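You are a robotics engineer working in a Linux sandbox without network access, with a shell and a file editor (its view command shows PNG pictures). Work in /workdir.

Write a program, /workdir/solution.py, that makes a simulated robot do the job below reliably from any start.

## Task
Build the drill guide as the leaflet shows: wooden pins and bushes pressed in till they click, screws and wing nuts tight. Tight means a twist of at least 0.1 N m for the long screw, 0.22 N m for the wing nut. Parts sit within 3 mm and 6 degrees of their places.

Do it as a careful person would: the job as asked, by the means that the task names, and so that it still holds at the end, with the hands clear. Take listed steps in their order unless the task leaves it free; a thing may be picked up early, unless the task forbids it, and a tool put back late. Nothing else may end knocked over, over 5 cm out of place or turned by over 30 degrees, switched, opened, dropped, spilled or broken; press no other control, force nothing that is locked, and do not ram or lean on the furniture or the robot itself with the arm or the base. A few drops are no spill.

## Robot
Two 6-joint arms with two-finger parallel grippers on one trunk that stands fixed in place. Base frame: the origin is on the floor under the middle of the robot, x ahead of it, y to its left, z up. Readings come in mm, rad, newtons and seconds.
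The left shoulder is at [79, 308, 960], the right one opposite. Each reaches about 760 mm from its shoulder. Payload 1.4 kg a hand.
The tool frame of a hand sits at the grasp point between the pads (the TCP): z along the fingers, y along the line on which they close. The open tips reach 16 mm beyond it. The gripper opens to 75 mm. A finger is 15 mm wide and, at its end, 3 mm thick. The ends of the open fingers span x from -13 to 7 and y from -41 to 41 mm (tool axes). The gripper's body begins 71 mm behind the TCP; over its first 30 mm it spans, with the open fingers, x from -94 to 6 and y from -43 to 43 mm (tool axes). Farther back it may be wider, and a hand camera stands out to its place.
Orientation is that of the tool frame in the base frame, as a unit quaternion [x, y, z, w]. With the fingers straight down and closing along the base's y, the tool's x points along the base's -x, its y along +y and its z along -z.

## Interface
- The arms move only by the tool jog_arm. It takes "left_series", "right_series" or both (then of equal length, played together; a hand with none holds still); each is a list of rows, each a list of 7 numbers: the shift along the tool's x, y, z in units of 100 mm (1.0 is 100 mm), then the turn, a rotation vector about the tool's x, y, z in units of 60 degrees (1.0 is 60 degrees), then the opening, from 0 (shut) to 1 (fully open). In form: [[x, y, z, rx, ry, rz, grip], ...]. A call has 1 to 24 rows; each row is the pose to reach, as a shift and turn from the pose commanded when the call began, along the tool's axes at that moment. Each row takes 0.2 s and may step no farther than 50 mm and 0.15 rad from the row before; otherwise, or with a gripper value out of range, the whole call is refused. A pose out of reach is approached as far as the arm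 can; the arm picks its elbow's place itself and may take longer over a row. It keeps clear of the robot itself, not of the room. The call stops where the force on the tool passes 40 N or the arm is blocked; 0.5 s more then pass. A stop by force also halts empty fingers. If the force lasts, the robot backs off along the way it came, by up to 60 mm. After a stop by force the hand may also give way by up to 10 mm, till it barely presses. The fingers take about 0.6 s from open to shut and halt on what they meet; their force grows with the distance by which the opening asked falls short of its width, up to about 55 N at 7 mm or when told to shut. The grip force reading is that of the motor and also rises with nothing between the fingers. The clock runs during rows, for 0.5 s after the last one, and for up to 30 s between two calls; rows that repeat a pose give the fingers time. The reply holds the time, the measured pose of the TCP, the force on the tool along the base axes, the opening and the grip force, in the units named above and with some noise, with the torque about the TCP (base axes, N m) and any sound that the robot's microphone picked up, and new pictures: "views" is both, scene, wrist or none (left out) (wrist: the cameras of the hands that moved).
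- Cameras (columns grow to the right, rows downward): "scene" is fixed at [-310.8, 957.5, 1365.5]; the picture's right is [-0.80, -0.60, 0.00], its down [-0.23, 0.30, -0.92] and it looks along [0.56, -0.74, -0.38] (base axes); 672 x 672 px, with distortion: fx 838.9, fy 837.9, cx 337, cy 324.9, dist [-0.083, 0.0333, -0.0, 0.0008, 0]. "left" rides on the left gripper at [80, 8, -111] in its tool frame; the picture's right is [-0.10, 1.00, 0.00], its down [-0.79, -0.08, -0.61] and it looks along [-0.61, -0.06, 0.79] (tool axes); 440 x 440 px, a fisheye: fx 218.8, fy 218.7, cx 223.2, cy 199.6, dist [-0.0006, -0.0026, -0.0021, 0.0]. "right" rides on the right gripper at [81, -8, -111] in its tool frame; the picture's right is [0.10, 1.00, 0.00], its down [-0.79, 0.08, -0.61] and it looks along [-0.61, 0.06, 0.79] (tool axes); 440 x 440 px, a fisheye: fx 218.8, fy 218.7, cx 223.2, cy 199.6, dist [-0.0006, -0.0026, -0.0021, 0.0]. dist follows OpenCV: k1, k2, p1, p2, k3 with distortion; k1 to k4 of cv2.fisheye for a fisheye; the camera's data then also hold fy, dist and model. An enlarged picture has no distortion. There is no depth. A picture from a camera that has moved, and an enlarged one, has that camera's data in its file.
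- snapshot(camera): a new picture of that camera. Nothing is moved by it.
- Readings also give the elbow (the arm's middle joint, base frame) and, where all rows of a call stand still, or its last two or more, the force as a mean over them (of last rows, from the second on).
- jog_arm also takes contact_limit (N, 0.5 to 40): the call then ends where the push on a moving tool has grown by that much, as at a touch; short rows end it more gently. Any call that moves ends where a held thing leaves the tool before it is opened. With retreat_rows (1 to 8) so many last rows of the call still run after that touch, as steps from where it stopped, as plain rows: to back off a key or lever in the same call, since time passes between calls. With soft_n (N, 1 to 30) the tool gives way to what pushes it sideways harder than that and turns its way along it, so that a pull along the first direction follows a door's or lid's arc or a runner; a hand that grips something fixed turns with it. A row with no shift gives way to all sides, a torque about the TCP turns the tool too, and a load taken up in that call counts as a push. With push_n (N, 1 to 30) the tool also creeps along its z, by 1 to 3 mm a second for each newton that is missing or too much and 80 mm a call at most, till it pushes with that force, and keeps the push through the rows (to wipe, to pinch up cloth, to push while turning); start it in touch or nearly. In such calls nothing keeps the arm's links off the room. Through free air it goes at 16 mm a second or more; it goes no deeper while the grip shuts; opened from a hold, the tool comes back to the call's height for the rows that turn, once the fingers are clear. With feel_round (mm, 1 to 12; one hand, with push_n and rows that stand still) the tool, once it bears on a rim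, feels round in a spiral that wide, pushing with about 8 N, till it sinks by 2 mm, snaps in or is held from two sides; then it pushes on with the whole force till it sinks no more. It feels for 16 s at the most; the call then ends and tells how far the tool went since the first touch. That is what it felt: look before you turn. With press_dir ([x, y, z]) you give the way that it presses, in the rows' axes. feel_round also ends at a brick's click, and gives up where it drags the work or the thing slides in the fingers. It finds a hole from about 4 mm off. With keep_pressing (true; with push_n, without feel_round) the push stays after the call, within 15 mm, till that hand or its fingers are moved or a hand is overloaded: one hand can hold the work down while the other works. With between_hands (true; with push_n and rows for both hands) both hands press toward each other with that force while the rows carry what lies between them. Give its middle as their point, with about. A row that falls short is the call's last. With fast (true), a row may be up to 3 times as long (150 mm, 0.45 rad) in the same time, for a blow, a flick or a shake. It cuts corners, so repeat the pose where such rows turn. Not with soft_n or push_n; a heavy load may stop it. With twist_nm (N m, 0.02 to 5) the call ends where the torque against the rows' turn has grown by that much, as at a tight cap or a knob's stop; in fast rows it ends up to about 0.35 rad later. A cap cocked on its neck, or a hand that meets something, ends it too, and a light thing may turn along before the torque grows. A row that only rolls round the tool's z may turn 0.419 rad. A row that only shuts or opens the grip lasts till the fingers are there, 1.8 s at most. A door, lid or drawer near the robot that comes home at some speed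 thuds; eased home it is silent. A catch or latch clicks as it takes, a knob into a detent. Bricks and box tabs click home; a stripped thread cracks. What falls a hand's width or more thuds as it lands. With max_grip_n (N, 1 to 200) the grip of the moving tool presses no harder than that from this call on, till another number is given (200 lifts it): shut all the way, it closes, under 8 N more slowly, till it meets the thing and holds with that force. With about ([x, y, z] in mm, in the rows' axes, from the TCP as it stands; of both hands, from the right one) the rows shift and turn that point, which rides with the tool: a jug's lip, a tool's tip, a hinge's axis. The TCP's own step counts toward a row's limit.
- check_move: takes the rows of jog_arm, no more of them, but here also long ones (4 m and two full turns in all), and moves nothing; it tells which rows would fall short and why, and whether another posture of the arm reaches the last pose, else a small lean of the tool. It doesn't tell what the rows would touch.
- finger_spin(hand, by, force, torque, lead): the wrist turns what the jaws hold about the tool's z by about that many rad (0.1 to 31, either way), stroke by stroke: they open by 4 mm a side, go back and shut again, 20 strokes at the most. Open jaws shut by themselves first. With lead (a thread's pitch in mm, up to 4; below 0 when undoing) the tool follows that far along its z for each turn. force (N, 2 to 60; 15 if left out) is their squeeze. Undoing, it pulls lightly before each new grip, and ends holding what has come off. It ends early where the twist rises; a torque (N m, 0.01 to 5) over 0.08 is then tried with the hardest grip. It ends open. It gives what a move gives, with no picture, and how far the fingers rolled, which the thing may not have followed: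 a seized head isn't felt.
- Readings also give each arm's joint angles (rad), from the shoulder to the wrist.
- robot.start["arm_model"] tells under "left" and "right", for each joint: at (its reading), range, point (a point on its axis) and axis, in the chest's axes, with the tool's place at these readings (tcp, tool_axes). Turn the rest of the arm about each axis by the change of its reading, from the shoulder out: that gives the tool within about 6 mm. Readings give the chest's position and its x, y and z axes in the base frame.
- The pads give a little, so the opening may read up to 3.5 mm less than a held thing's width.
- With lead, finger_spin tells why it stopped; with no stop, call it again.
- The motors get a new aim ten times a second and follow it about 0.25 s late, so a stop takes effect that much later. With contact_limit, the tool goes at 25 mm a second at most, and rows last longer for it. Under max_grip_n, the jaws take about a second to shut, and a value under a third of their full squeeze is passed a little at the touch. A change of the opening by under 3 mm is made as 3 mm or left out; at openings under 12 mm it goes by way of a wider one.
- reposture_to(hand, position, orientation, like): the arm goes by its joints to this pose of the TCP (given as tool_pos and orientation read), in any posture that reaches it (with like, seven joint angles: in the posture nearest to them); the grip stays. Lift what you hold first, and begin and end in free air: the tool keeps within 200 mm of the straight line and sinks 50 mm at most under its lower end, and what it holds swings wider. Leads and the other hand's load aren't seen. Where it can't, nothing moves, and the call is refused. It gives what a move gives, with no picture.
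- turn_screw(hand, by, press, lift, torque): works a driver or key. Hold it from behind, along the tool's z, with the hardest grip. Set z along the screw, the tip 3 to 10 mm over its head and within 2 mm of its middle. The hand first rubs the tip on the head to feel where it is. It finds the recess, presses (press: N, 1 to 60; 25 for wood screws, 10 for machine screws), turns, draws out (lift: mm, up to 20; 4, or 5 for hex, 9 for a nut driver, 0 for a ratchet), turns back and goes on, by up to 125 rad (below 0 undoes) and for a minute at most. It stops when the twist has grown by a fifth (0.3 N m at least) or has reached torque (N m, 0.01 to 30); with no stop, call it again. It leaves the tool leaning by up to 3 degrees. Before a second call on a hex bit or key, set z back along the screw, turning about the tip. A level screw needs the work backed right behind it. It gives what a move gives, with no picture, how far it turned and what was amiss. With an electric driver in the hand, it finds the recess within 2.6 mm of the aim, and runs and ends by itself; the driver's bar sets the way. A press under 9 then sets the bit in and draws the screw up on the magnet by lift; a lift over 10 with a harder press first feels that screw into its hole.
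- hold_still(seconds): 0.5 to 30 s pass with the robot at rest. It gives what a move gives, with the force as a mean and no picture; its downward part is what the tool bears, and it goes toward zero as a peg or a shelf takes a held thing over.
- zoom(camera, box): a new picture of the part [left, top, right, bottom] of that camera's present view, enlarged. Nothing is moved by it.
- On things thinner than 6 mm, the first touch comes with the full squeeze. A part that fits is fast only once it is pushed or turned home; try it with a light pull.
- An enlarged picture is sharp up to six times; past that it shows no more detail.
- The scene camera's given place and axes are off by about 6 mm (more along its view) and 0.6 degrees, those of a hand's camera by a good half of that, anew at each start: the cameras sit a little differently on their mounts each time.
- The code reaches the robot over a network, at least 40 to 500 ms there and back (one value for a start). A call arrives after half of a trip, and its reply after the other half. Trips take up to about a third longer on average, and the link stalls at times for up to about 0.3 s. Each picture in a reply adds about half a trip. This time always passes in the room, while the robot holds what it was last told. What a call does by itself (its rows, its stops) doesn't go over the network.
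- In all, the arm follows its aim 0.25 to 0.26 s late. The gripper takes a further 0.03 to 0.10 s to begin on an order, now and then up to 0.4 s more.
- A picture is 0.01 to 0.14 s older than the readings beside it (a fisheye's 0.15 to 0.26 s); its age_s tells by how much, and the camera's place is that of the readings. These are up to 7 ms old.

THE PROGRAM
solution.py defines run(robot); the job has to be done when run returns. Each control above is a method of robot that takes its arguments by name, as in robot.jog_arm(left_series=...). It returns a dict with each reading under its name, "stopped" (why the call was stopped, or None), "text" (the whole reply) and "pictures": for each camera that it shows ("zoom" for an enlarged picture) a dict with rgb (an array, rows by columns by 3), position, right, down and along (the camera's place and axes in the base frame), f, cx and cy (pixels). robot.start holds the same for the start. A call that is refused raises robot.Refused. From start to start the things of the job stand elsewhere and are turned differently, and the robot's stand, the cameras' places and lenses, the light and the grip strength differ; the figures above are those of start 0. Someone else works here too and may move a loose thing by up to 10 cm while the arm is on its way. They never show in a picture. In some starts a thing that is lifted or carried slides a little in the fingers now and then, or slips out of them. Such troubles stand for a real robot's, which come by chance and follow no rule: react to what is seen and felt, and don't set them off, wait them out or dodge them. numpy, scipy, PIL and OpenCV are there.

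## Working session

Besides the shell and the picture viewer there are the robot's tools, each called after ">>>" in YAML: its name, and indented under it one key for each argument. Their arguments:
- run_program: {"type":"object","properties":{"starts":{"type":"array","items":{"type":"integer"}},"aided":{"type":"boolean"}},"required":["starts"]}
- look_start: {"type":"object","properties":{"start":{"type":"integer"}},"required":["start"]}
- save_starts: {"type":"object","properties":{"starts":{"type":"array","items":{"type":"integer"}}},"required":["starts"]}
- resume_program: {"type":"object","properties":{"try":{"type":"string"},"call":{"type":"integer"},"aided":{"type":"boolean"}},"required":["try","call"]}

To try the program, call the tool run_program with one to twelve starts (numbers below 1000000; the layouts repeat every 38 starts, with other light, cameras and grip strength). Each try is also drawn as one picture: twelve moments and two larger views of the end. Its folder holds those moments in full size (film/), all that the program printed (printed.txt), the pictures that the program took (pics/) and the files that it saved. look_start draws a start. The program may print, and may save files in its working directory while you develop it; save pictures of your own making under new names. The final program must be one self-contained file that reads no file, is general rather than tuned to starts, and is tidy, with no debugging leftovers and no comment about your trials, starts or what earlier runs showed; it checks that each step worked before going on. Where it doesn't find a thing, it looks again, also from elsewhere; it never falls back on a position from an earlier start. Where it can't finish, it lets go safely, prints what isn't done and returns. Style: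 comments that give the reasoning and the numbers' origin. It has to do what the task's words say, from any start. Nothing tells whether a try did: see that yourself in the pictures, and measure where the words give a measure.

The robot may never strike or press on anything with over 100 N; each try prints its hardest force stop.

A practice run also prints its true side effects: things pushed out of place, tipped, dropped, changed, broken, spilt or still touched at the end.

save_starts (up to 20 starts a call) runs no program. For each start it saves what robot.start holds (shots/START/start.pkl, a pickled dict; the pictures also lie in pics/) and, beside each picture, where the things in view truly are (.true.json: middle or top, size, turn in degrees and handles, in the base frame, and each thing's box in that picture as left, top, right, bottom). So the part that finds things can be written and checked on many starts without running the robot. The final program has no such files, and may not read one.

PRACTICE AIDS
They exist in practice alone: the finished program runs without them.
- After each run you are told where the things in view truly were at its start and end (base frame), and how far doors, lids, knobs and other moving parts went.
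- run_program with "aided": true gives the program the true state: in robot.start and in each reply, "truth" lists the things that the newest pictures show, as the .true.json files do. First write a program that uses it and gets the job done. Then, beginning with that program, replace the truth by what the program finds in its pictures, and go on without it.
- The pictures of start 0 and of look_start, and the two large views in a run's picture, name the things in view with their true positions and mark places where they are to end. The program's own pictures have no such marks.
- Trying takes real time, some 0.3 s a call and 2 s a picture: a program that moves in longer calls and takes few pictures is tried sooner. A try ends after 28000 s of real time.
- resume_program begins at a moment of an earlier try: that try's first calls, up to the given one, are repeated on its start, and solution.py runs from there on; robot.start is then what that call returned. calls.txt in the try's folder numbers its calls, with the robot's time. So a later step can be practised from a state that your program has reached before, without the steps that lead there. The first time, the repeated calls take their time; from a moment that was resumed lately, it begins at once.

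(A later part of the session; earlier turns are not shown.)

```bash
cd /workdir && cat src/40_views.py src/45_fit.py
```

```text
# ======================================================================================
# Pictures
# ======================================================================================

def camera_pose(picture):
    axes = np.c_[picture["right"], picture["down"], picture["along"]]
    return pose(picture["position"], Rotation.from_matrix(axes).as_matrix())


def bent(lens, angle):
    return angle * (1 + sum(k * angle ** (2 * i + 2) for i, k in enumerate(lens["dist"])))


def centre_of(lens):
    """cx and cy count from the picture's corner, arrays from the middle of the first pixel."""
    return np.array([lens["cx"], lens["cy"]]) - 0.5


def project(lens, points):
    """Pixels of points given in the camera's frame."""
    if lens.get("model") == "fisheye":
        off_axis = np.maximum(np.hypot(points[:, 0], points[:, 1]), 1e-9)
        scale = bent(lens, np.arctan2(off_axis, points[:, 2])) / off_axis
    else:
        scale = 1 / np.maximum(points[:, 2], 1e-3)
    return points[:, :2] * scale[:, None] * (lens["f"], lens.get("fy", lens["f"])) + centre_of(lens)


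class View:
    """A picture of a hand camera, with the camera's true pose."""

    def __init__(self, arm, picture):
        self.arm, self.lens, self.rgb = arm, picture, picture["rgb"]
        self.q = joints_for(shifted(camera_pose(picture), -arm.foot) @ inverse(arm.mount))
        self.torques = weight_torques(self.q)
        self.opening, self.field = arm.width(), None
        self.hand = [faces_of(piece) for piece in finger_pieces(self.opening) + HAND_PIECES]
        self.update()

    def update(self):
        """Takes up the arm's present calibration."""
        self.tool = self.arm.flange(self.q, self.torques, self.arm.errors)
        self.pose = self.tool @ self.arm.eye()
        self.eye = self.pose[:3, 3]

    def pixels(self, points):
        return project(self.lens, place(inverse(self.pose), points))

    def rays(self, pixels):
        lens = self.lens
        flat = (pixels - centre_of(lens)) / (lens["f"], lens.get("fy", lens["f"]))
        radius = angle = np.linalg.norm(flat, axis=1)
        if lens.get("model") == "fisheye":
            for _ in range(3):
                angle = angle + radius - bent(lens, angle)
        else:
            angle = np.arctan(radius)
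        return np.c_[unit(flat) * np.sin(angle)[:, None], np.cos(angle)] @ self.pose[:3, :3].T

    def on_plane(self, pixels, z):
        rays = self.rays(pixels)
        return self.eye + rays * ((z - self.eye[2]) / np.minimum(rays[:, 2], -1e-3))[:, None]

    def scale(self, point):
        """Pixels per mm at a point."""
        return self.lens["f"] / np.linalg.norm(point - self.eye, axis=-1)

    def shows(self, points, margin=1.0, border=4):
        """Which points lie in the picture and are not behind the hand itself (mm of margin)."""
        pixels = self.pixels(points)
        seen = ((pixels > border) & (pixels < np.array(self.rgb.shape[1::-1]) - 1 - border)).all(1)
        seen &= unit(points - self.eye) @ self.pose[:3, 2] > 0.5  # the fisheye's rim is black
        if margin is not None:
            back = inverse(self.tool)
            seen[seen] = ~screened(place(back, points[seen]), place(back, self.eye), self.hand, -margin)
        return seen


def dark_spots(view):
    """Pixels of round dark spots: peaks of the smaller curvature of the brightness."""
    brightness = np.log(view.rgb.max(2).astype(np.float32) + 15)
    best = 0
    for size in (1.2, 1.8, 2.6, 3.8, 5.5):
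        smooth = cv2.GaussianBlur(brightness, (0, 0), size)
        xx, yy, xy = (cv2.Sobel(smooth, -1, dx, dy) / 4 for dx, dy in ((2, 0), (0, 2), (1, 1)))
        best = np.maximum(best, size ** 2 * ((xx + yy) / 2 - np.hypot((xx - yy) / 2, xy)))
    rows, columns = np.nonzero((best == cv2.dilate(best, np.ones((5, 5)))) & (best > 0.06))
    return np.c_[columns, rows].astype(float)


def find_pattern(view, spots, holes, z, least, yaw_limit=np.pi, stretch=0.15):
    """Looks for a pattern of holes on a level top at height z, before the camera is trusted.

    Pairs of spots are tried as pairs of holes; the best trials are then fitted with a
    homography's affine part, which takes up a few degrees of camera error. Returns the
    pattern's pose, the holes that were matched and their pixels, or None.
    """
    points = view.on_plane(spots, z)
    keep = (np.linalg.norm(points - view.eye, axis=1) < 2.0 * (view.eye[2] - z)) & view.shows(points, 4)
    spots, found = spots[keep], points[keep, :2] @ (1, 1j)
    model = holes[:, :2] @ (1, 1j)
    trials = []
    for i, j in itertools.combinations(range(len(model)), 2):
        if 60 < abs(model[j] - model[i]) < 170:
            ratio = (found[None] - found[:, None]) / (model[j] - model[i])
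            a, b = np.nonzero((abs(abs(ratio) - 1) < stretch) & (abs(np.angle(ratio)) <= yaw_limit))
            trials += list(found[a, None] + ratio[a, b, None] * (model - model[i]))
    if not trials:
        return None
    trials = np.array(trials)
    misses = np.array([abs(column[:, None] - found).min(1) for column in trials.T])
    best = None
    terms = np.c_[np.ones(len(model)), model, 0.02 * model.conj()]
    for guess in trials[np.argsort(-np.exp(-(misses / 4) ** 2).sum(0))[:12]]:
        for limit in (6, 4, 3):
            distance = abs(guess[:, None] - found)
            nearest, matched = distance.argmin(1), distance.min(1) < limit
            if matched.sum() < least:
                break
            answer = np.linalg.lstsq(np.vstack([terms[matched], [0, 0, 0.1]]),
                                     np.r_[found[nearest[matched]], 0], rcond=None)[0]
            guess = terms @ answer
        else:
            score = np.exp(-(distance.min(1) / 3) ** 2).sum()
            if best is None or score > best[0]:
                T = flat_pose(answer[0].real, answer[0].imag, z - holes[0, 2], np.angle(answer[1]))
                best = score, T, holes[matched, :3], spots[nearest[matched]]
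    return best and best[1:]


PLAN_X, PLAN_Y = np.arange(300, 680.0), np.arange(-575, 460.0)  # a plan has one cell per mm


def mat_samples(view):
    """The colours (as logarithms) that a picture has over the mat, of the mat or of what lies on it."""
    points = block(PLAN_X[PLAN_X > MAT_X[0]][2::4], np.arange(MAT_Y[0] + 4, MAT_Y[1], 4), (MAT,))
    points = points[view.scale(points) * unit(view.eye - points)[:, 2] > 0.3]
    columns, rows = np.rint(view.pixels(points[view.shows(points, 3)])).astype(int).T
    return np.log(view.rgb[rows, columns] + 8.0)


def likest(colours, colour):
    """The median of the third of the colours that are nearest to one in hue."""
    off = np.ptp(colours - colour, axis=1)
    return np.median(colours[off <= np.quantile(off, 1 / 3)], 0)


def mat_colour(views):
    """How one camera renders the mat: it is the commonest colour in a tour over all of it."""
    colours = np.vstack([mat_samples(view) for view in views])
    return functools.reduce(lambda colour, _: likest(colours, colour), range(5), np.median(colours, 0))


def plan_view(view, z):
    """The picture redrawn from above on the level z, and how finely (px per mm) it shows each cell.

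    Colours are logarithms relative to the mat's, which takes out exposure and colour cast.
    """
    coarse = block(PLAN_X[2::5], PLAN_Y[2::5], (z,))
    shape = len(PLAN_X) // 5, len(PLAN_Y) // 5

    def fine(values):
        return cv2.resize(values.reshape(*shape, -1).astype(np.float32), (len(PLAN_Y), len(PLAN_X)))

    colour = np.log(cv2.remap(view.rgb, fine(view.pixels(coarse)), None, cv2.INTER_CUBIC) + np.float32(8))
    detail = fine(view.scale(coarse) * unit(view.eye - coarse)[:, 2]) * (fine(view.shows(coarse, 3)) > 0.99)
    samples = mat_samples(view)
    if len(samples) < 200:
        return colour, 0 * detail
    return colour - likest(samples, view.arm.mat_colour).astype(np.float32), detail


def distance_plan(pieces):
    """For each cell of a plan, how far (mm) it is from lying under one of the convex pieces."""
    mask = np.zeros((len(PLAN_X), len(PLAN_Y)), np.uint8)
    for corners in pieces:
        cells = np.rint(corners[:, 1::-1] - (PLAN_Y[0], PLAN_X[0])).astype(np.int32)
        cv2.fillConvexPoly(mask, cv2.convexHull(cells), 1)
    return cv2.distanceTransform(1 - mask, cv2.DIST_L2, 5)


def read_plan(plan, points):
    cells = np.clip(np.rint(points[..., :2] - (PLAN_X[0], PLAN_Y[0])), 0, np.subtract(plan.shape, 1)).astype(int)
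    return plan[cells[..., 0], cells[..., 1]]


def mosaic(views, z, known=()):
    """One plan from many pictures, each cell from those that show it best.

    The known pieces are left out. Returns the plan and which of its cells are seen at all.
    """
    total, weights = 0, 1e-9
    for view in views:
        colour, detail = plan_view(view, z)
        stretch = [(view.eye[2] - z) / np.clip(view.eye[2] - corners[:, 2:], 30, view.eye[2] - z) for corners in known]
        detail = detail * (distance_plan([view.eye + (corners - view.eye) * s for corners, s in zip(known, stretch)]) > 3)
        total, weights = total + colour * detail[..., None] ** 6, weights + detail ** 6
    return total / weights[..., None], weights > 0.3 ** 6


# ======================================================================================
# Fitting shapes to the edges in pictures
# ======================================================================================

def edge_field(view):
    """Per pixel, the 2 x 2 tensor of the squared colour gradient, in units of the grain.

    Dividing by the local brightness makes an edge as strong in the hand's shadow as in the
    light. Hue counts more than brightness, as a shadow on the grey mat has no edge in it.
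    """
    if view.field is None:
        red, green, blue = view.rgb.astype(np.float32).transpose(2, 0, 1)
        grey, size = (red + green + blue) / 3, 0.7 if view.lens.get("model") == "fisheye" else 1.2
        planes = [cv2.GaussianBlur(grey, (0, 0), size)]
        planes += [1.5 * cv2.GaussianBlur(channel - green, (0, 0), 1.3 * size) for channel in (red, blue)]
        gx, gy = (np.array([cv2.Sobel(plane, -1, *order) for plane in planes]) for order in ((1, 0), (0, 1)))
        field = np.array([(gx * gx).sum(0), (gx * gy).sum(0), (gy * gy).sum(0)])
        field /= (cv2.GaussianBlur(grey, (0, 0), 8 * size) + 25) ** 2
        view.field = field / max(np.median((field[0] + field[2])[40:180, 60:380]), 1e-4)
    return view.field


def edge_strength(view, pixels, normals):
    """How much more the colour changes across a line than along it."""
    xx, xy, yy = (map_coordinates(plane, np.moveaxis(pixels, -1, 0)[::-1], order=1) for plane in edge_field(view))
    nx, ny = normals[..., 0], normals[..., 1]
    across = np.maximum(xx * nx * nx + 2 * xy * nx * ny + yy * ny * ny, 0)
    return np.maximum(np.sqrt(across) - 0.7 * np.sqrt(np.maximum(xx + yy - across, 0)), 0)


def credit(strength):
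    """0 for grain, towards 1 for a clear edge, so that one bright edge cannot outvote the rest."""
    return strength ** 2 / (strength ** 2 + 2.5 ** 2)


def visible_edges(solid, T, view, cover=(), most=260):
    """Edge points in the solid's frame, and their normals in the picture.

    cover: (solid, pose) pairs that may stand in front. None: not even the hand does.
    """
    points, along = solid.edges(place(inverse(T), view.eye))
    keep = view.shows(place(T, points), None if cover is None else 0.6)
    for other, there in cover or ():
        back = inverse(there)
        keep &= ~screened(place(back @ T, points), place(back, view.eye), other.pieces, 0.05)
    keep = np.nonzero(keep)[0]
    keep = keep[::len(keep) // most + 1]
    tangent = unit(view.pixels(place(T, points[keep] + 0.1 * along[keep])) - view.pixels(place(T, points[keep])))
    return points[keep], tangent[:, ::-1] * (1, -1)


def freedom(shifts=(), turns=()):
    """Ways in which a pose is uncertain: shifts (mm) and turns (rad), each as long as its spread."""
    return np.array([np.r_[v, 0, 0, 0] for v in shifts] + [np.r_[0, 0, 0, v] for v in turns])


def nearest_edges(view, pixels, normals, span):
    """For each pixel, the way along its normal to the best edge within about `span`, and its worth."""
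    steps = np.linspace(-1.5, 1.5, 25) * span
    profile = edge_strength(view, pixels[:, None] + steps[:, None] * normals[:, None], normals[:, None])
    before, here, after = profile[:, :-2], profile[:, 1:-1], profile[:, 2:]
    worth = credit(here) * (here >= np.maximum(before, after)) * np.exp(-0.5 * (steps[1:-1] / span) ** 2)
    pick = np.arange(len(pixels)), worth.argmax(1)
    nudge = 0.5 * (after - before)[pick] / np.maximum((2 * here - before - after)[pick], 1e-6)
    return steps[1:-1][pick[1]] + np.clip(nudge, -1, 1) * (steps[1] - steps[0]), worth[pick]


def fit(solid, T, views, free, reach=2.0, cover=(), pivot=None):
    """Moves a solid, within `free`, till its edges lie on those of the pictures.

    reach is how far off (mm) the edges may be at first. Returns the pose and the share of
    its visible edges that the pictures bear out.
    """
    centre = place(T, solid.middle) if pivot is None else pivot
    amounts, support = np.zeros(len(free)), 0.0

    def moved(u):
        twist = u @ free
        return shifted(swung(T, centre, twist[3:]), twist[:3])

    for width in np.geomspace(reach, min(reach, 0.35), 7):
        now = moved(amounts)
        nudged = [moved(amounts + 0.01 * step) for step in np.eye(len(free))]
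        slopes, offsets, weights, worths = [], [], [], []
        for view in views:
            points, normals = visible_edges(solid, now, view, cover)
            if len(points) >= 8:
                pixels, span = view.pixels(place(now, points)), max(width * view.scale(centre), 1.2)
                offset, worth = nearest_edges(view, pixels, normals, span)
                slope = [((view.pixels(place(other, points)) - pixels) * normals).sum(1) / 0.01 for other in nudged]
                slopes.append(np.array(slope).T / span)
                offsets.append(offset / span)
                # Neighbouring samples share their errors: a picture counts as 60 of them.
                weights.append(9 * worth * min(1, 60 / len(points)))
                worths.append(worth)
        if not slopes:
            return T, 0.0
        slope, offset, weight = np.vstack(slopes), np.concatenate(offsets), np.concatenate(weights)
        change = np.zeros(len(free))
        for _ in range(4):
            trust = weight / (1 + 6 * (offset - slope @ change) ** 2)
            change = np.linalg.solve(slope.T * trust @ slope + np.eye(len(free)), slope.T * trust @ offset - amounts)
        amounts, support = amounts + change, np.concatenate(worths).mean()
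    return moved(amounts), support


def edge_maps(view, blur):
    """Edge credit for eight directions of the normal, widened by `blur` pixels."""
    xx, xy, yy = edge_field(view)
    maps = []
    for angle in np.arange(8) * np.pi / 8:
        nx, ny = np.float32(np.cos(angle)), np.float32(np.sin(angle))
        across = np.maximum(xx * nx * nx + 2 * xy * nx * ny + yy * ny * ny, 0)
        strength = np.maximum(np.sqrt(across) - np.sqrt(np.maximum(xx + yy - across, 0)), 0)
        maps.append(cv2.GaussianBlur(credit(strength), (0, 0), blur))
    return np.array(maps)


def search(solid, guesses, views, shifts, cover=(), keep=3, most=90):
    """Scores each guessed pose at each shift by the edges under it. Returns the best, one per guess."""
    step = np.sort(np.linalg.norm(shifts - shifts[0], axis=1))[1]
    # Where the edges leave a shift open, as along a slab, the least one is to win.
    scores = np.tile(-0.04 * (shifts ** 2).sum(1) / (shifts ** 2).sum(1).max(), (len(guesses), 1))
    for view in views:
        maps = edge_maps(view, max(0.6, 0.45 * step * view.scale(place(guesses[0], solid.middle))))
        for T, score in zip(guesses, scores):
            points, normals = visible_edges(solid, T, view, cover, most)
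            if len(points) >= 8:
                there = place(T, points)
                pixels = view.pixels(there)
                slopes = np.array([view.pixels(there + axis) - pixels for axis in np.eye(3)])
                pixels = np.rint(pixels + np.tensordot(shifts, slopes, 1)).astype(int)
                pixels = np.clip(pixels, 0, np.array(maps.shape[:0:-1]) - 1)
                bins = np.rint(np.arctan2(normals[:, 1], normals[:, 0]) * 8 / np.pi).astype(int) % 8
                score += maps[bins, pixels[..., 1], pixels[..., 0]].sum(1) / max(len(points), 30)
    return [shifted(guesses[i], shifts[scores[i].argmax()]) for i in np.argsort(-scores.max(1), kind="stable")[:keep]]


def grid(reach, step, first=X, second=Y):
    steps = np.arange(-np.ceil(reach / step), np.ceil(reach / step) + 1) * step
    return np.array([a * first + b * second for a in steps for b in steps if np.hypot(a, b) <= reach + step])


def view_grid(view, point, reach, step, rise):
    """Shifts that move a point evenly over the picture, each the likeliest one that does so.

    rise: how uncertain the point's height is, for 1 mm that its place is.
    """
    ray = unit(point - view.eye)
    across = unit(np.cross(ray, view.pose[:3, 1]) * (1, 1, 0))
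    upward = unit(np.cross(across, ray))
    likeliest = upward * (1, 1, rise ** 2)
    return grid(reach, step, across, likeliest / (likeliest @ upward))
```

```bash
cd /workdir && cat src/50_cell.py src/55_survey.py
```

```text
# ======================================================================================
# Keeping clear of things
# ======================================================================================

def with_margins(*groups):
    """Rows of (x, y, z, margin, side): side tells which finger a point moves with."""
    return np.vstack([np.c_[points, np.full(len(points), margin), np.full(len(points), side)]
                      for points, margin, side in groups])


# The farther from the fingertips, the less exactly a point's place is known.
SHUT = finger_pieces(0)
HAND_SKIN = with_margins((skin(SHUT[0], 3), 0, -1), (skin(SHUT[3], 3), 0, 1),
                         *[(skin(SHUT[i], 7), margin, side) for i, margin, side in ((1, 1.5, -1), (2, 4, -1), (4, 1.5, 1), (5, 4, 1))],
                         *[(skin(piece, 11), 5, 0) for piece in HAND_PIECES + CAMERA_PIECES])
FINGER_SKIN = HAND_SKIN[HAND_SKIN[:, 4] != 0]
BODY_SKIN = np.vstack([skin(piece, 45) for piece in (HAND_PIECES[0], CAMERA_PIECES[0])])
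WRIST_SKIN = with_margins((skin(block((-40, 112), (-38, 38), (-40, 88)), 16), 10, 0))  # on the wrist pitch link


def finger_points(opening):
    return FINGER_SKIN[:, :3] + np.outer(FINGER_SKIN[:, 4], Y * opening / 2)


class Thing:
    """A loose part: what kind it is, where it lies and, once it is built in, its seat."""

    def __init__(self, kind, T):
        self.kind, self.solid, self.pose, self.seat = kind, SOLIDS[kind], T, None
        self.lost = False  # then the pose is only a guess
        self.clicked, self.fast = False, False
        self.seems_higher = 0.0  # mm, as the hand that last looked at it judges heights
        self.failures = 0  # tries that came to nothing since it was last put down elsewhere

    @property
    def middle(self):
        return place(self.pose, self.solid.middle)

    @property
    def pieces(self):
        return [place(self.pose, corners) for corners in self.solid.parts]


class Obstacles:
    """Convex pieces standing on the bench."""

    FIXED = [(faces_of(piece), piece) for piece in SUPPORTS + FURNITURE]

    def __init__(self, things, fixed=True, caution=1.0):
        self.caution = caution
        self.pieces = self.FIXED * fixed + [(faces @ inverse(thing.pose), place(thing.pose, corners)) for thing in things
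                                            for faces, corners in zip(thing.solid.pieces, thing.solid.parts)]
        self.low, self.high = (np.reshape([bound(corners, 0) for _, corners in self.pieces], (-1, 3)) for bound in (np.min, np.max))

    def heights(self):
        """A map of the tops, with a cell for 2 mm, that starts at x = 0 and y = -800."""
        heights = np.zeros((500, 800), np.float32)
        for i in np.argsort(self.high[:, 2]):
            cells = np.int32(self.pieces[i][1][:, 1::-1] / 2 + (400, 0))
            cv2.fillConvexPoly(heights, cv2.convexHull(cells), self.high[i, 2])
        return heights

    def under_body(self, tools):
        """A quick test, for a stack of tool poses, that nothing reaches up to the hand's body."""
        x, y, z = np.moveaxis(tools[:, :3, :3] @ BODY_SKIN.T + tools[:, :3, 3:], 1, 0)
        return (z > self.heights[np.clip(x // 2, 0, 499).astype(int), np.clip(y // 2 + 400, 0, 799).astype(int)] + 3).all(1)

    def clearance(self, points, margins=0.0, enough=12.0):
        """The least room that the points have beyond their margins, counted up to `enough`."""
        margins = np.broadcast_to(margins, len(points))
        reach = enough + margins.max()
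        across = np.ascontiguousarray(points.T)
        low, high = self.low[:, :, None] - reach, self.high[:, :, None] + reach
        for i in np.nonzero(((low[..., 0] < across.max(1)) & (high[..., 0] > across.min(1))).all(1))[0]:
            near, faces = ((across > low[i]) & (across < high[i])).all(0), self.pieces[i][0]
            if near.any():
                enough = min(enough, ((faces[:, :3] @ across[:, near] + faces[:, 3:]).max(0) - margins[near]).min())
        return enough

    def around(self, arm, T, opening, load=None):
        """The room round a hand at T, and round the points (tool frame) of what it carries."""
        points = HAND_SKIN[:, :3] + np.outer(HAND_SKIN[:, 4], Y * opening / 2)
        wrist = shifted(chain(joints_for(shifted(T, -arm.base())))[3], arm.base())
        # With less caution the margins shrink towards a brush of 2 mm, which the soft arm takes with under 1 N.
        room = min(self.clearance(place(frame, rows), self.caution * (margins + 2) - 2)
                   for frame, rows, margins in ((T, points, HAND_SKIN[:, 3]), (wrist, WRIST_SKIN[:, :3], WRIST_SKIN[:, 3])))
        if T[0, 3] - arm.base()[0] < 345:
            room = min(room, arm.off_body(T) - 3)
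        return room if load is None else min(room, self.clearance(place(T, load)))


class Cell:
    """The two arms and all that is known of the bench."""

    def __init__(self, robot):
        latest = dict(robot.start)
        self.left, self.right = self.arms = [Arm(robot, name, latest) for name in ("left", "right")]
        self.things = []
        self.lane = []  # convex pieces: the board's way, which is to be kept free
        self.caution = 1.0  # the share of the margins round the hands that is kept; less where they leave no way

    def all(self, kind):
        return [thing for thing in self.things if thing.kind == kind]

    @property
    def board(self):
        return self.all("board")[0]

    def loose(self):
        """The small parts that are not built in."""
        return [thing for thing in self.things if not thing.seat and thing.kind not in SLABS]

    def on_board(self):
        """The board, what is built onto it and what lies on it."""
        def rides(thing):
            local = place(inverse(self.board.pose), thing.middle)
            return thing.seat or (abs(local[:2]) < self.board.solid.high[:2]).all() and local[2] > 21

        return [thing for thing in self.things if thing is self.board or rides(thing)]

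    def move(self, thing, T):
        """Takes up a new pose of a thing. If it is part of the work, all of the work goes with it."""
        change = T @ inverse(thing.pose)
        for other in self.on_board() if thing is self.board or thing.seat else [thing]:
            other.pose = change @ other.pose

    def obstacles(self, *without):
        held = [arm.held for arm in self.arms]
        return Obstacles([thing for thing in self.things if thing not in held + list(without)], caution=self.caution)

    def other(self, arm):
        return self.right if arm is self.left else self.left

    def home(self, arm):
        """Up and to its own side, where the arm is out of the other one's way."""
        return pose(arm.base() + (215, 40 * arm.side + 35, 20), hand_axes(0, 0))

    def park(self, arm):
        if gap(arm.pose(), self.home(arm))[0] > 25:
            self.travel(arm, self.home(arm), alone=False)

    def route(self, arm, start, goal):
        """Poses from start to goal: up, across by the joints, and down; as low as is free.

        Returns the roomiest way that was tried, and by how much (mm) its room falls short.
        """
        obstacles = self.obstacles()
        load = arm.held and place(arm.hold, arm.held.solid.skin)

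        def room(T):
            return obstacles.around(arm, T, arm.opening, load) if arm.slack(T) > 0 else -50

        def raised(T, height, pull):
            """Far out it has to be drawn in to get up, and close to the robot pushed out."""
            inward = unit((arm.base() - T[:3, 3]) * (1, 1, 0))
            return shifted(T, Z * max(height - T[2, 3], 0) + inward * pull * (1 if T[0, 3] > arm.errors[0] + 380 else -0.6))

        def straight(A, B):
            count = int(np.ceil(gap(A, B)[0] / 15))
            return [blend(A, B, (i + 1) / count) for i in range(count)]

        least = [min(6, room(T) - 0.5) for T in (start, goal)]
        lowest, best = min(start[2, 3], goal[2, 3]), (None, np.inf)
        for rise, pull in sorted(itertools.product((0, 25, 50, 80, 120, 170, 230), (0, 25, 60, 120)), key=sum):
            up, down = (raised(T, lowest + rise, pull) for T in (start, goal))
            a, b = arm.joints(up), arm.joints(down)
            count = int(np.ceil(max(abs(b - a) @ (500, 500, 400, 220, 170, 45) / 45, abs(b - a).sum() / 0.17, 1)))
            across = [arm.true_pose(chain(a + (b - a) * (i + 1) / count)[-1]) for i in range(count)]
            legs = straight(start, up), across, straight(down, goal)
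            needs, lack = (least[0], 6 if count > 2 else min(least), least[1]), 0.0
            for T, need in ((T, need) for leg, need in zip(legs, needs) for T in leg):
                lack = max(lack, need - room(T))
                if lack >= best[1]:
                    break
            else:
                best = [T for leg in legs for T in leg], lack
            if best[1] == 0:
                break
        return best

    def spread(self, arm, opening):
        """Sets the opening for the next move, once the fingers are clear of what lies between and beside them."""
        obstacles = self.obstacles()
        swept = np.vstack([finger_points(width) for width in np.linspace(arm.opening, opening, 5)])
        for _ in range(3):
            if abs(opening - arm.opening) < 3 or obstacles.clearance(place(arm.pose(), swept)) > 5:
                break
            arm.rise(8)
        arm.opening = opening

    def travel(self, arm, goal, opening=None, alone=True):
        if alone:
            self.park(self.other(arm))
        if opening is not None:
            self.spread(arm, opening)
        for _ in range(2):
            poses, lack = self.route(arm, arm.pose(), goal)
            if lack > 0:
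                there, back = self.route(arm, arm.pose(), self.home(arm)), self.route(arm, self.home(arm), goal)
                if max(there[1], back[1]) < lack:
                    poses, lack = there[0] + back[0], max(there[1], back[1])
                if min(lack, there[1]) > 4:  # hemmed in where it stands: the way out is up
                    arm.rise(30)
                    continue
            stopped = lack > 4 or arm.follow(poses)
            if not stopped:
                return
        arm.barred.append(goal)
        raise NoWay(f"no free way for the {arm.name} hand") if lack > 4 else Trouble(f"the {arm.name} arm was stopped: {stopped}")

    def viewpoint(self, arm, x, y, z, yaw, lean):
        """The asked pose, or one drawn back and leant forward till it is free and in reach.

        All of the hand stays 20 mm over the studs, the tallest of the things that may not be known yet.
        """
        obstacles = self.obstacles()
        for back in range(0, 200, 15):
            inward = unit((arm.base() - (x, y, z)) * (1, 1, 0))
            T = pose((x, y, z + back / 4) + back * inward, hand_axes(yaw, lean + back / 8))
            T = shifted(T, Z * max(MAT + 70 - lowest_of_hand(T[None], 75)[0], 0))
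            if arm.slack(T) > 0.08 and obstacles.around(arm, T, 75) >= 12 and not arm.is_barred(T):
                return T
        return None


# ======================================================================================
# The survey: where the arms stand, and how their readings are off
# ======================================================================================

# Hand poses (x, y, z, yaw, lean) that between them see all the mat from some 200 mm, and
# that spread each joint over the angles at which it will work.
VIEWPOINTS = {
    "left": [(410, 330, 850, 15, 0), (500, 340, 850, -10, 22), (440, 228, 830, 90, -28), (440, 190, 870, 75, 25),
             (505, 200, 845, 0, 18), (400, 228, 825, 0, 48), (400, 170, 850, -10, -5), (470, 200, 825, -60, 45),
             (440, 200, 880, -95, -25), (510, 70, 850, -20, 20), (400, 20, 850, -25, 5), (430, -30, 825, -110, -25),
             (450, 40, 870, -80, 30), (470, -20, 870, -35, 22), (560, -40, 825, -40, 35),
             (600, 10, 845, -25, 15), (550, -140, 840, -45, 15)],
    "right": [(400, -470, 850, -15, 0), (520, -460, 850, 0, 20), (480, -420, 825, -10, 45), (515, -340, 850, 10, 15),
              (400, -330, 850, 15, 0), (400, -250, 825, 0, 48), (440, -170, 880, -70, 30), (440, -150, 830, -90, -28),
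              (400, -200, 880, 80, -15), (560, -200, 825, 20, 35), (530, -160, 870, 5, 30), (590, -90, 845, 25, 15),
              (410, -90, 860, 30, 5), (450, -20, 870, 25, 20), (400, 60, 870, 55, 10), (440, 200, 830, 70, 35)],
}


def adjust(arms, sightings, poses):
    """Fits the arms' errors, and the flat poses of the loose things, to all sightings at once.

    A sighting is (view, name, points, pixels, normals, weights): points of the thing `name`
    (one in `poses`, the "bench" or the "hand") were seen at these pixels, measured along the
    normals. The spread of the errors is the prior. Returns the median miss in pixels.
    """
    size = len(ERROR_SPREAD)
    first = {key: i * size for i, key in enumerate(arms)}
    first.update({name: len(arms) * size + 3 * i for i, name in enumerate(poses)})
    prior = np.diag(np.r_[np.ones(len(arms) * size), np.full(3 * len(poses), 1e-6)])
    for i in range(2 * len(arms) - 2):  # both arms stand on one trunk: their feet shift alike, within 8 mm
        prior[np.ix_([i, size + i], [i, size + i])] += (ERROR_SPREAD[i] / 8) ** 2 * np.array([[1, -1], [-1, 1]])
    nudges = [flat_pose(*step[:2], 0, step[2] / 100) for step in 0.001 * np.eye(3)]
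    for _ in range(8):
        errors = np.concatenate([arm.errors / ERROR_SPREAD for arm in arms] + [np.zeros(3 * len(poses))])
        normal_matrix, gradient, misses, cameras = prior.copy(), prior @ errors, [], {}
        for view, name, points, pixels, normals, weights in sightings:
            if view not in cameras:
                varied = view.arm.errors + 0.001 * np.eye(size + 1, size, -1) * ERROR_SPREAD
                cameras[view] = [inverse((np.eye(4) if name == "hand" else view.arm.flange(view.q, view.torques, e))
                                         @ view.arm.mount @ view.arm.seat(e)) for e in varied]
            T = poses.get(name, np.eye(4))
            variants = [back @ T for back in cameras[view]] + [cameras[view][0] @ T @ nudge for nudge in nudges]
            miss, *others = (((project(view.lens, place(V, points)) - pixels) * normals).sum(1) for V in variants)
            slope = np.zeros((len(miss), len(prior)))
            slope[:, first[view.arm]:first[view.arm] + size] = (others[:size] - miss).T / 0.001
            if name in poses:
                slope[:, first[name]:first[name] + 3] = (others[size:] - miss).T / 0.001
            trust = weights / np.sqrt(1 + (miss / 0.5) ** 2)  # a far miss is likely a mismatch
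            normal_matrix += slope.T * trust @ slope
            gradient += slope.T * trust @ miss
            misses.append(miss)
        change = -np.linalg.solve(normal_matrix, gradient)
        for arm in arms:
            arm.errors = arm.errors + change[first[arm]:first[arm] + size] * ERROR_SPREAD
        for name in poses:
            x, y, yaw = change[first[name]:first[name] + 3]
            poses[name] = poses[name] @ flat_pose(x, y, 0, yaw / 100)
    return np.median(abs(np.concatenate(misses)))


def hole_sighting(view, name, holes, pixels):
    """Hole centres as a sighting: each is measured across and down the picture."""
    return (view, name, np.repeat(holes, 2, 0), np.repeat(pixels, 2, 0),
            np.tile(np.eye(2), (len(holes), 1)), np.full(2 * len(holes), 4.0))


def find_bench(cell):
    """Looks for the racks from above all tall things; that tells roughly where the arms stand."""
    arm = cell.left
    for x, y in ((400, 230), (440, 300), (350, 130), (440, 130), (350, 350)):
        arm.follow(arm.line(pose((x, y, 965), hand_axes(0, 3)), 40), wait=3)
        view = arm.snapshot()
        found = find_pattern(view, dark_spots(view), RACK_HOLES, RACK_HOLES[0, 2], 7, yaw_limit=0.5)
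        if found:
            adjust([arm], [hole_sighting(view, "bench", *found[1:])], {})
            cell.right.errors[:2] = arm.errors[:2]
            return
    raise Trouble("the racks are nowhere to be seen")


def commonest(poses):
    """The pose that most of the others agree with."""
    return max(poses, key=lambda A: sum(gap(A, B)[0] < 25 and gap(A, B)[1] < 0.2 for B in poses))


def find_slab(views, kind):
    """The rough pose of the board (pale wood) or the fence (dark wood), from a plan of its colour."""
    solid = SOLIDS[kind]
    red, green, blue = cv2.GaussianBlur(mosaic(views, MAT + 20)[0], (0, 0), 1.5).transpose(2, 0, 1)
    # Both woods are at least 0.12 redder than the mat; paint is far redder still.
    wood, dark = (red - blue > 0.07) & (red - green < 0.4), red - 1.15 * green > 0.14
    likely = wood & (dark if kind == "fence" else ~dark)
    likely = cv2.resize((likely & (PLAN_Y < 330)).astype(np.float32), None, fx=0.5, fy=0.5, interpolation=cv2.INTER_AREA)
    x, y = np.mgrid[-200:201:2, -200:201:2]
    best = []
    for yaw in np.radians(np.arange(-45, 45, 1.5)):
        beyond = np.maximum(abs(x * np.cos(yaw) + y * np.sin(yaw)) - solid.high[0],
                            abs(y * np.cos(yaw) - x * np.sin(yaw)) - solid.high[1])
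        template = np.where(beyond < 0, 1, np.where(beyond < 14, -0.8, 0)).astype(np.float32)
        score = cv2.filter2D(likely, -1, template, borderType=cv2.BORDER_CONSTANT) / (beyond < 0).sum()
        i, j = np.unravel_index(score.argmax(), score.shape)
        best.append((score[i, j], PLAN_X[2 * i], PLAN_Y[2 * j], MAT, yaw))
    return flat_pose(*max(best)[1:]) if max(best)[0] > 0.3 else None


def settle_slab(solid, T, views):
    """A slab's pose from a rough one, and how well the pictures bear it out."""
    guesses = [T @ flat_pose(0, 0, 0, yaw) for yaw in np.radians(np.arange(-5, 5.1, 1))]
    T = search(solid, guesses, views, grid(16, 2), most=200)[0]
    return fit(solid, T, views, freedom((5 * X, 5 * Y), (0.03 * Z,)), 3)


def edge_sightings(view, poses, rough):
    """Matches the edges of all big things. rough: first shift the whole scene onto the picture."""
    solids = {"bench": (BENCH, np.eye(4)), **{name: (SOLIDS[name], T) for name, T in poses.items()}}
    offset = np.eye(4)
    if rough:
        scene = Solid.joined(solids.values())
        scene.middle = view.eye + 180 * view.pose[:3, 2]
        offset = search(scene, [offset], [view], grid(24, 2, *view.pose[:3, :2].T), most=400)[0]
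        offset = fit(scene, offset, [view], freedom(4 * np.eye(3), 0.02 * np.eye(3)), 4)[0]
    sightings = []
    for name, (solid, T) in solids.items():
        cover = [(other, offset @ there) for other, there in solids.values() if other is not solid]
        points, normals = visible_edges(solid, offset @ T, view, cover, 400)
        near = view.scale(place(T, points)) > 0.6
        points, normals = points[near], normals[near]
        if len(points) >= 8:
            pixels = view.pixels(place(offset @ T, points))
            way, worth = nearest_edges(view, pixels, normals, 1.5)
            sightings.append((view, name, points, pixels + way[:, None] * normals, normals, 0.7 * worth ** 2))
    return sightings


def finger_sightings(arm):
    """The fingertips at two openings: the known way between them tells how far off they are."""
    sightings, offset = [], np.eye(4)
    for opening in (14, 45, 75):
        # Their rounded corners make the tips look shorter than they are.
        tips = Solid([piece - (0.7, 0, 2.5) for piece in finger_pieces(arm.grip(opening))[::3]], spacing=0.6)
        tips.samples = tips.samples[tips.samples[:, 2] > -6]
        view = arm.close_up(place(arm.pose(), tips.samples[:, :3]), 8)
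        T = search(tips, [view.tool @ offset], [view], grid(2 if sightings else 10, 0.7, *view.pose[:3, :2].T), None)[0]
        T, support = fit(tips, T, [view], freedom(4 * np.eye(3)), 2, None)
        if support < 0.4:
            raise Trouble(f"the {arm.name} camera does not show its fingertips")
        offset = inverse(view.tool) @ T
        points, normals = visible_edges(tips, T, view, None)
        pixels = view.pixels(place(T, points))
        way, worth = nearest_edges(view, pixels, normals, 1.5)
        sightings.append((view, "hand", points, pixels + way[:, None] * normals, normals, worth ** 2))
    return sightings


def tour(cell, arms=None):
    """Pictures from all over the mat."""
    views = []
    for arm in arms or cell.arms:
        for viewpoint in VIEWPOINTS[arm.name]:
            T = cell.viewpoint(arm, *viewpoint)
            if T is not None:
                cell.travel(arm, T, 75)
                views.append(arm.snapshot())
    return views


def survey(cell):
    """Takes pictures all over the mat, and of the fingertips against the pale board."""
    find_bench(cell)
    views, fingers = [], []
    for arm in cell.arms:
        views += tour(cell, [arm])
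        cell.travel(arm, cell.viewpoint(arm, 500, 60 * arm.side - 112, 850, -25 * arm.side, 15))
        fingers += finger_sightings(arm)
    return views, fingers


def calibrate(cell, views, fingers):
    """Calibrates both arms: first on the patterns of holes, then on all edges of the big things.

    Returns the poses of board, fence and plate.
    """
    sightings, plates = [], []
    for view in views:
        spots = dark_spots(view)
        racks = find_pattern(view, spots, RACK_HOLES, RACK_HOLES[0, 2], 7, yaw_limit=0.3)
        plate = find_pattern(view, spots, PLATE_HOLES, MAT + 12, 9)
        if racks and np.linalg.norm(place(racks[0], RACK_HOLES[5, :3]) - RACK_HOLES[5, :3]) < 60:
            sightings.append(hole_sighting(view, "bench", *racks[1:]))
        if plate:
            sightings.append(hole_sighting(view, "plate", *plate[1:]))
            plates.append(plate[0])
    poses = {"plate": commonest(plates)} if plates else {}
    adjust(cell.arms, sightings + fingers, poses)
    for view in views:
        view.update()
    for arm in cell.arms:
        arm.mat_colour = mat_colour([view for view in views if view.arm is arm])
    for kind in ("board", "fence"):
        T = find_slab(views, kind)
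        if T is not None:
            poses[kind] = settle_slab(SOLIDS[kind], T, views)[0]
    for rough in (True, True, False, False):
        sightings = [sighting for view in views for sighting in edge_sightings(view, poses, rough)]
        miss = adjust(cell.arms, sightings + fingers, poses)
        for view in views:
            view.update()
    note("calibrated", miss, cell.left.errors[:3], cell.right.errors[:3], [slab_fit(SOLIDS[k], T, views)[1].round(2) for k, T in poses.items()])
    for kind in SLABS:
        if kind not in poses or slab_fit(SOLIDS[kind], poses[kind], views)[1] < 0.4:
            raise Trouble(f"the {kind} is nowhere to be seen")
    return poses
```

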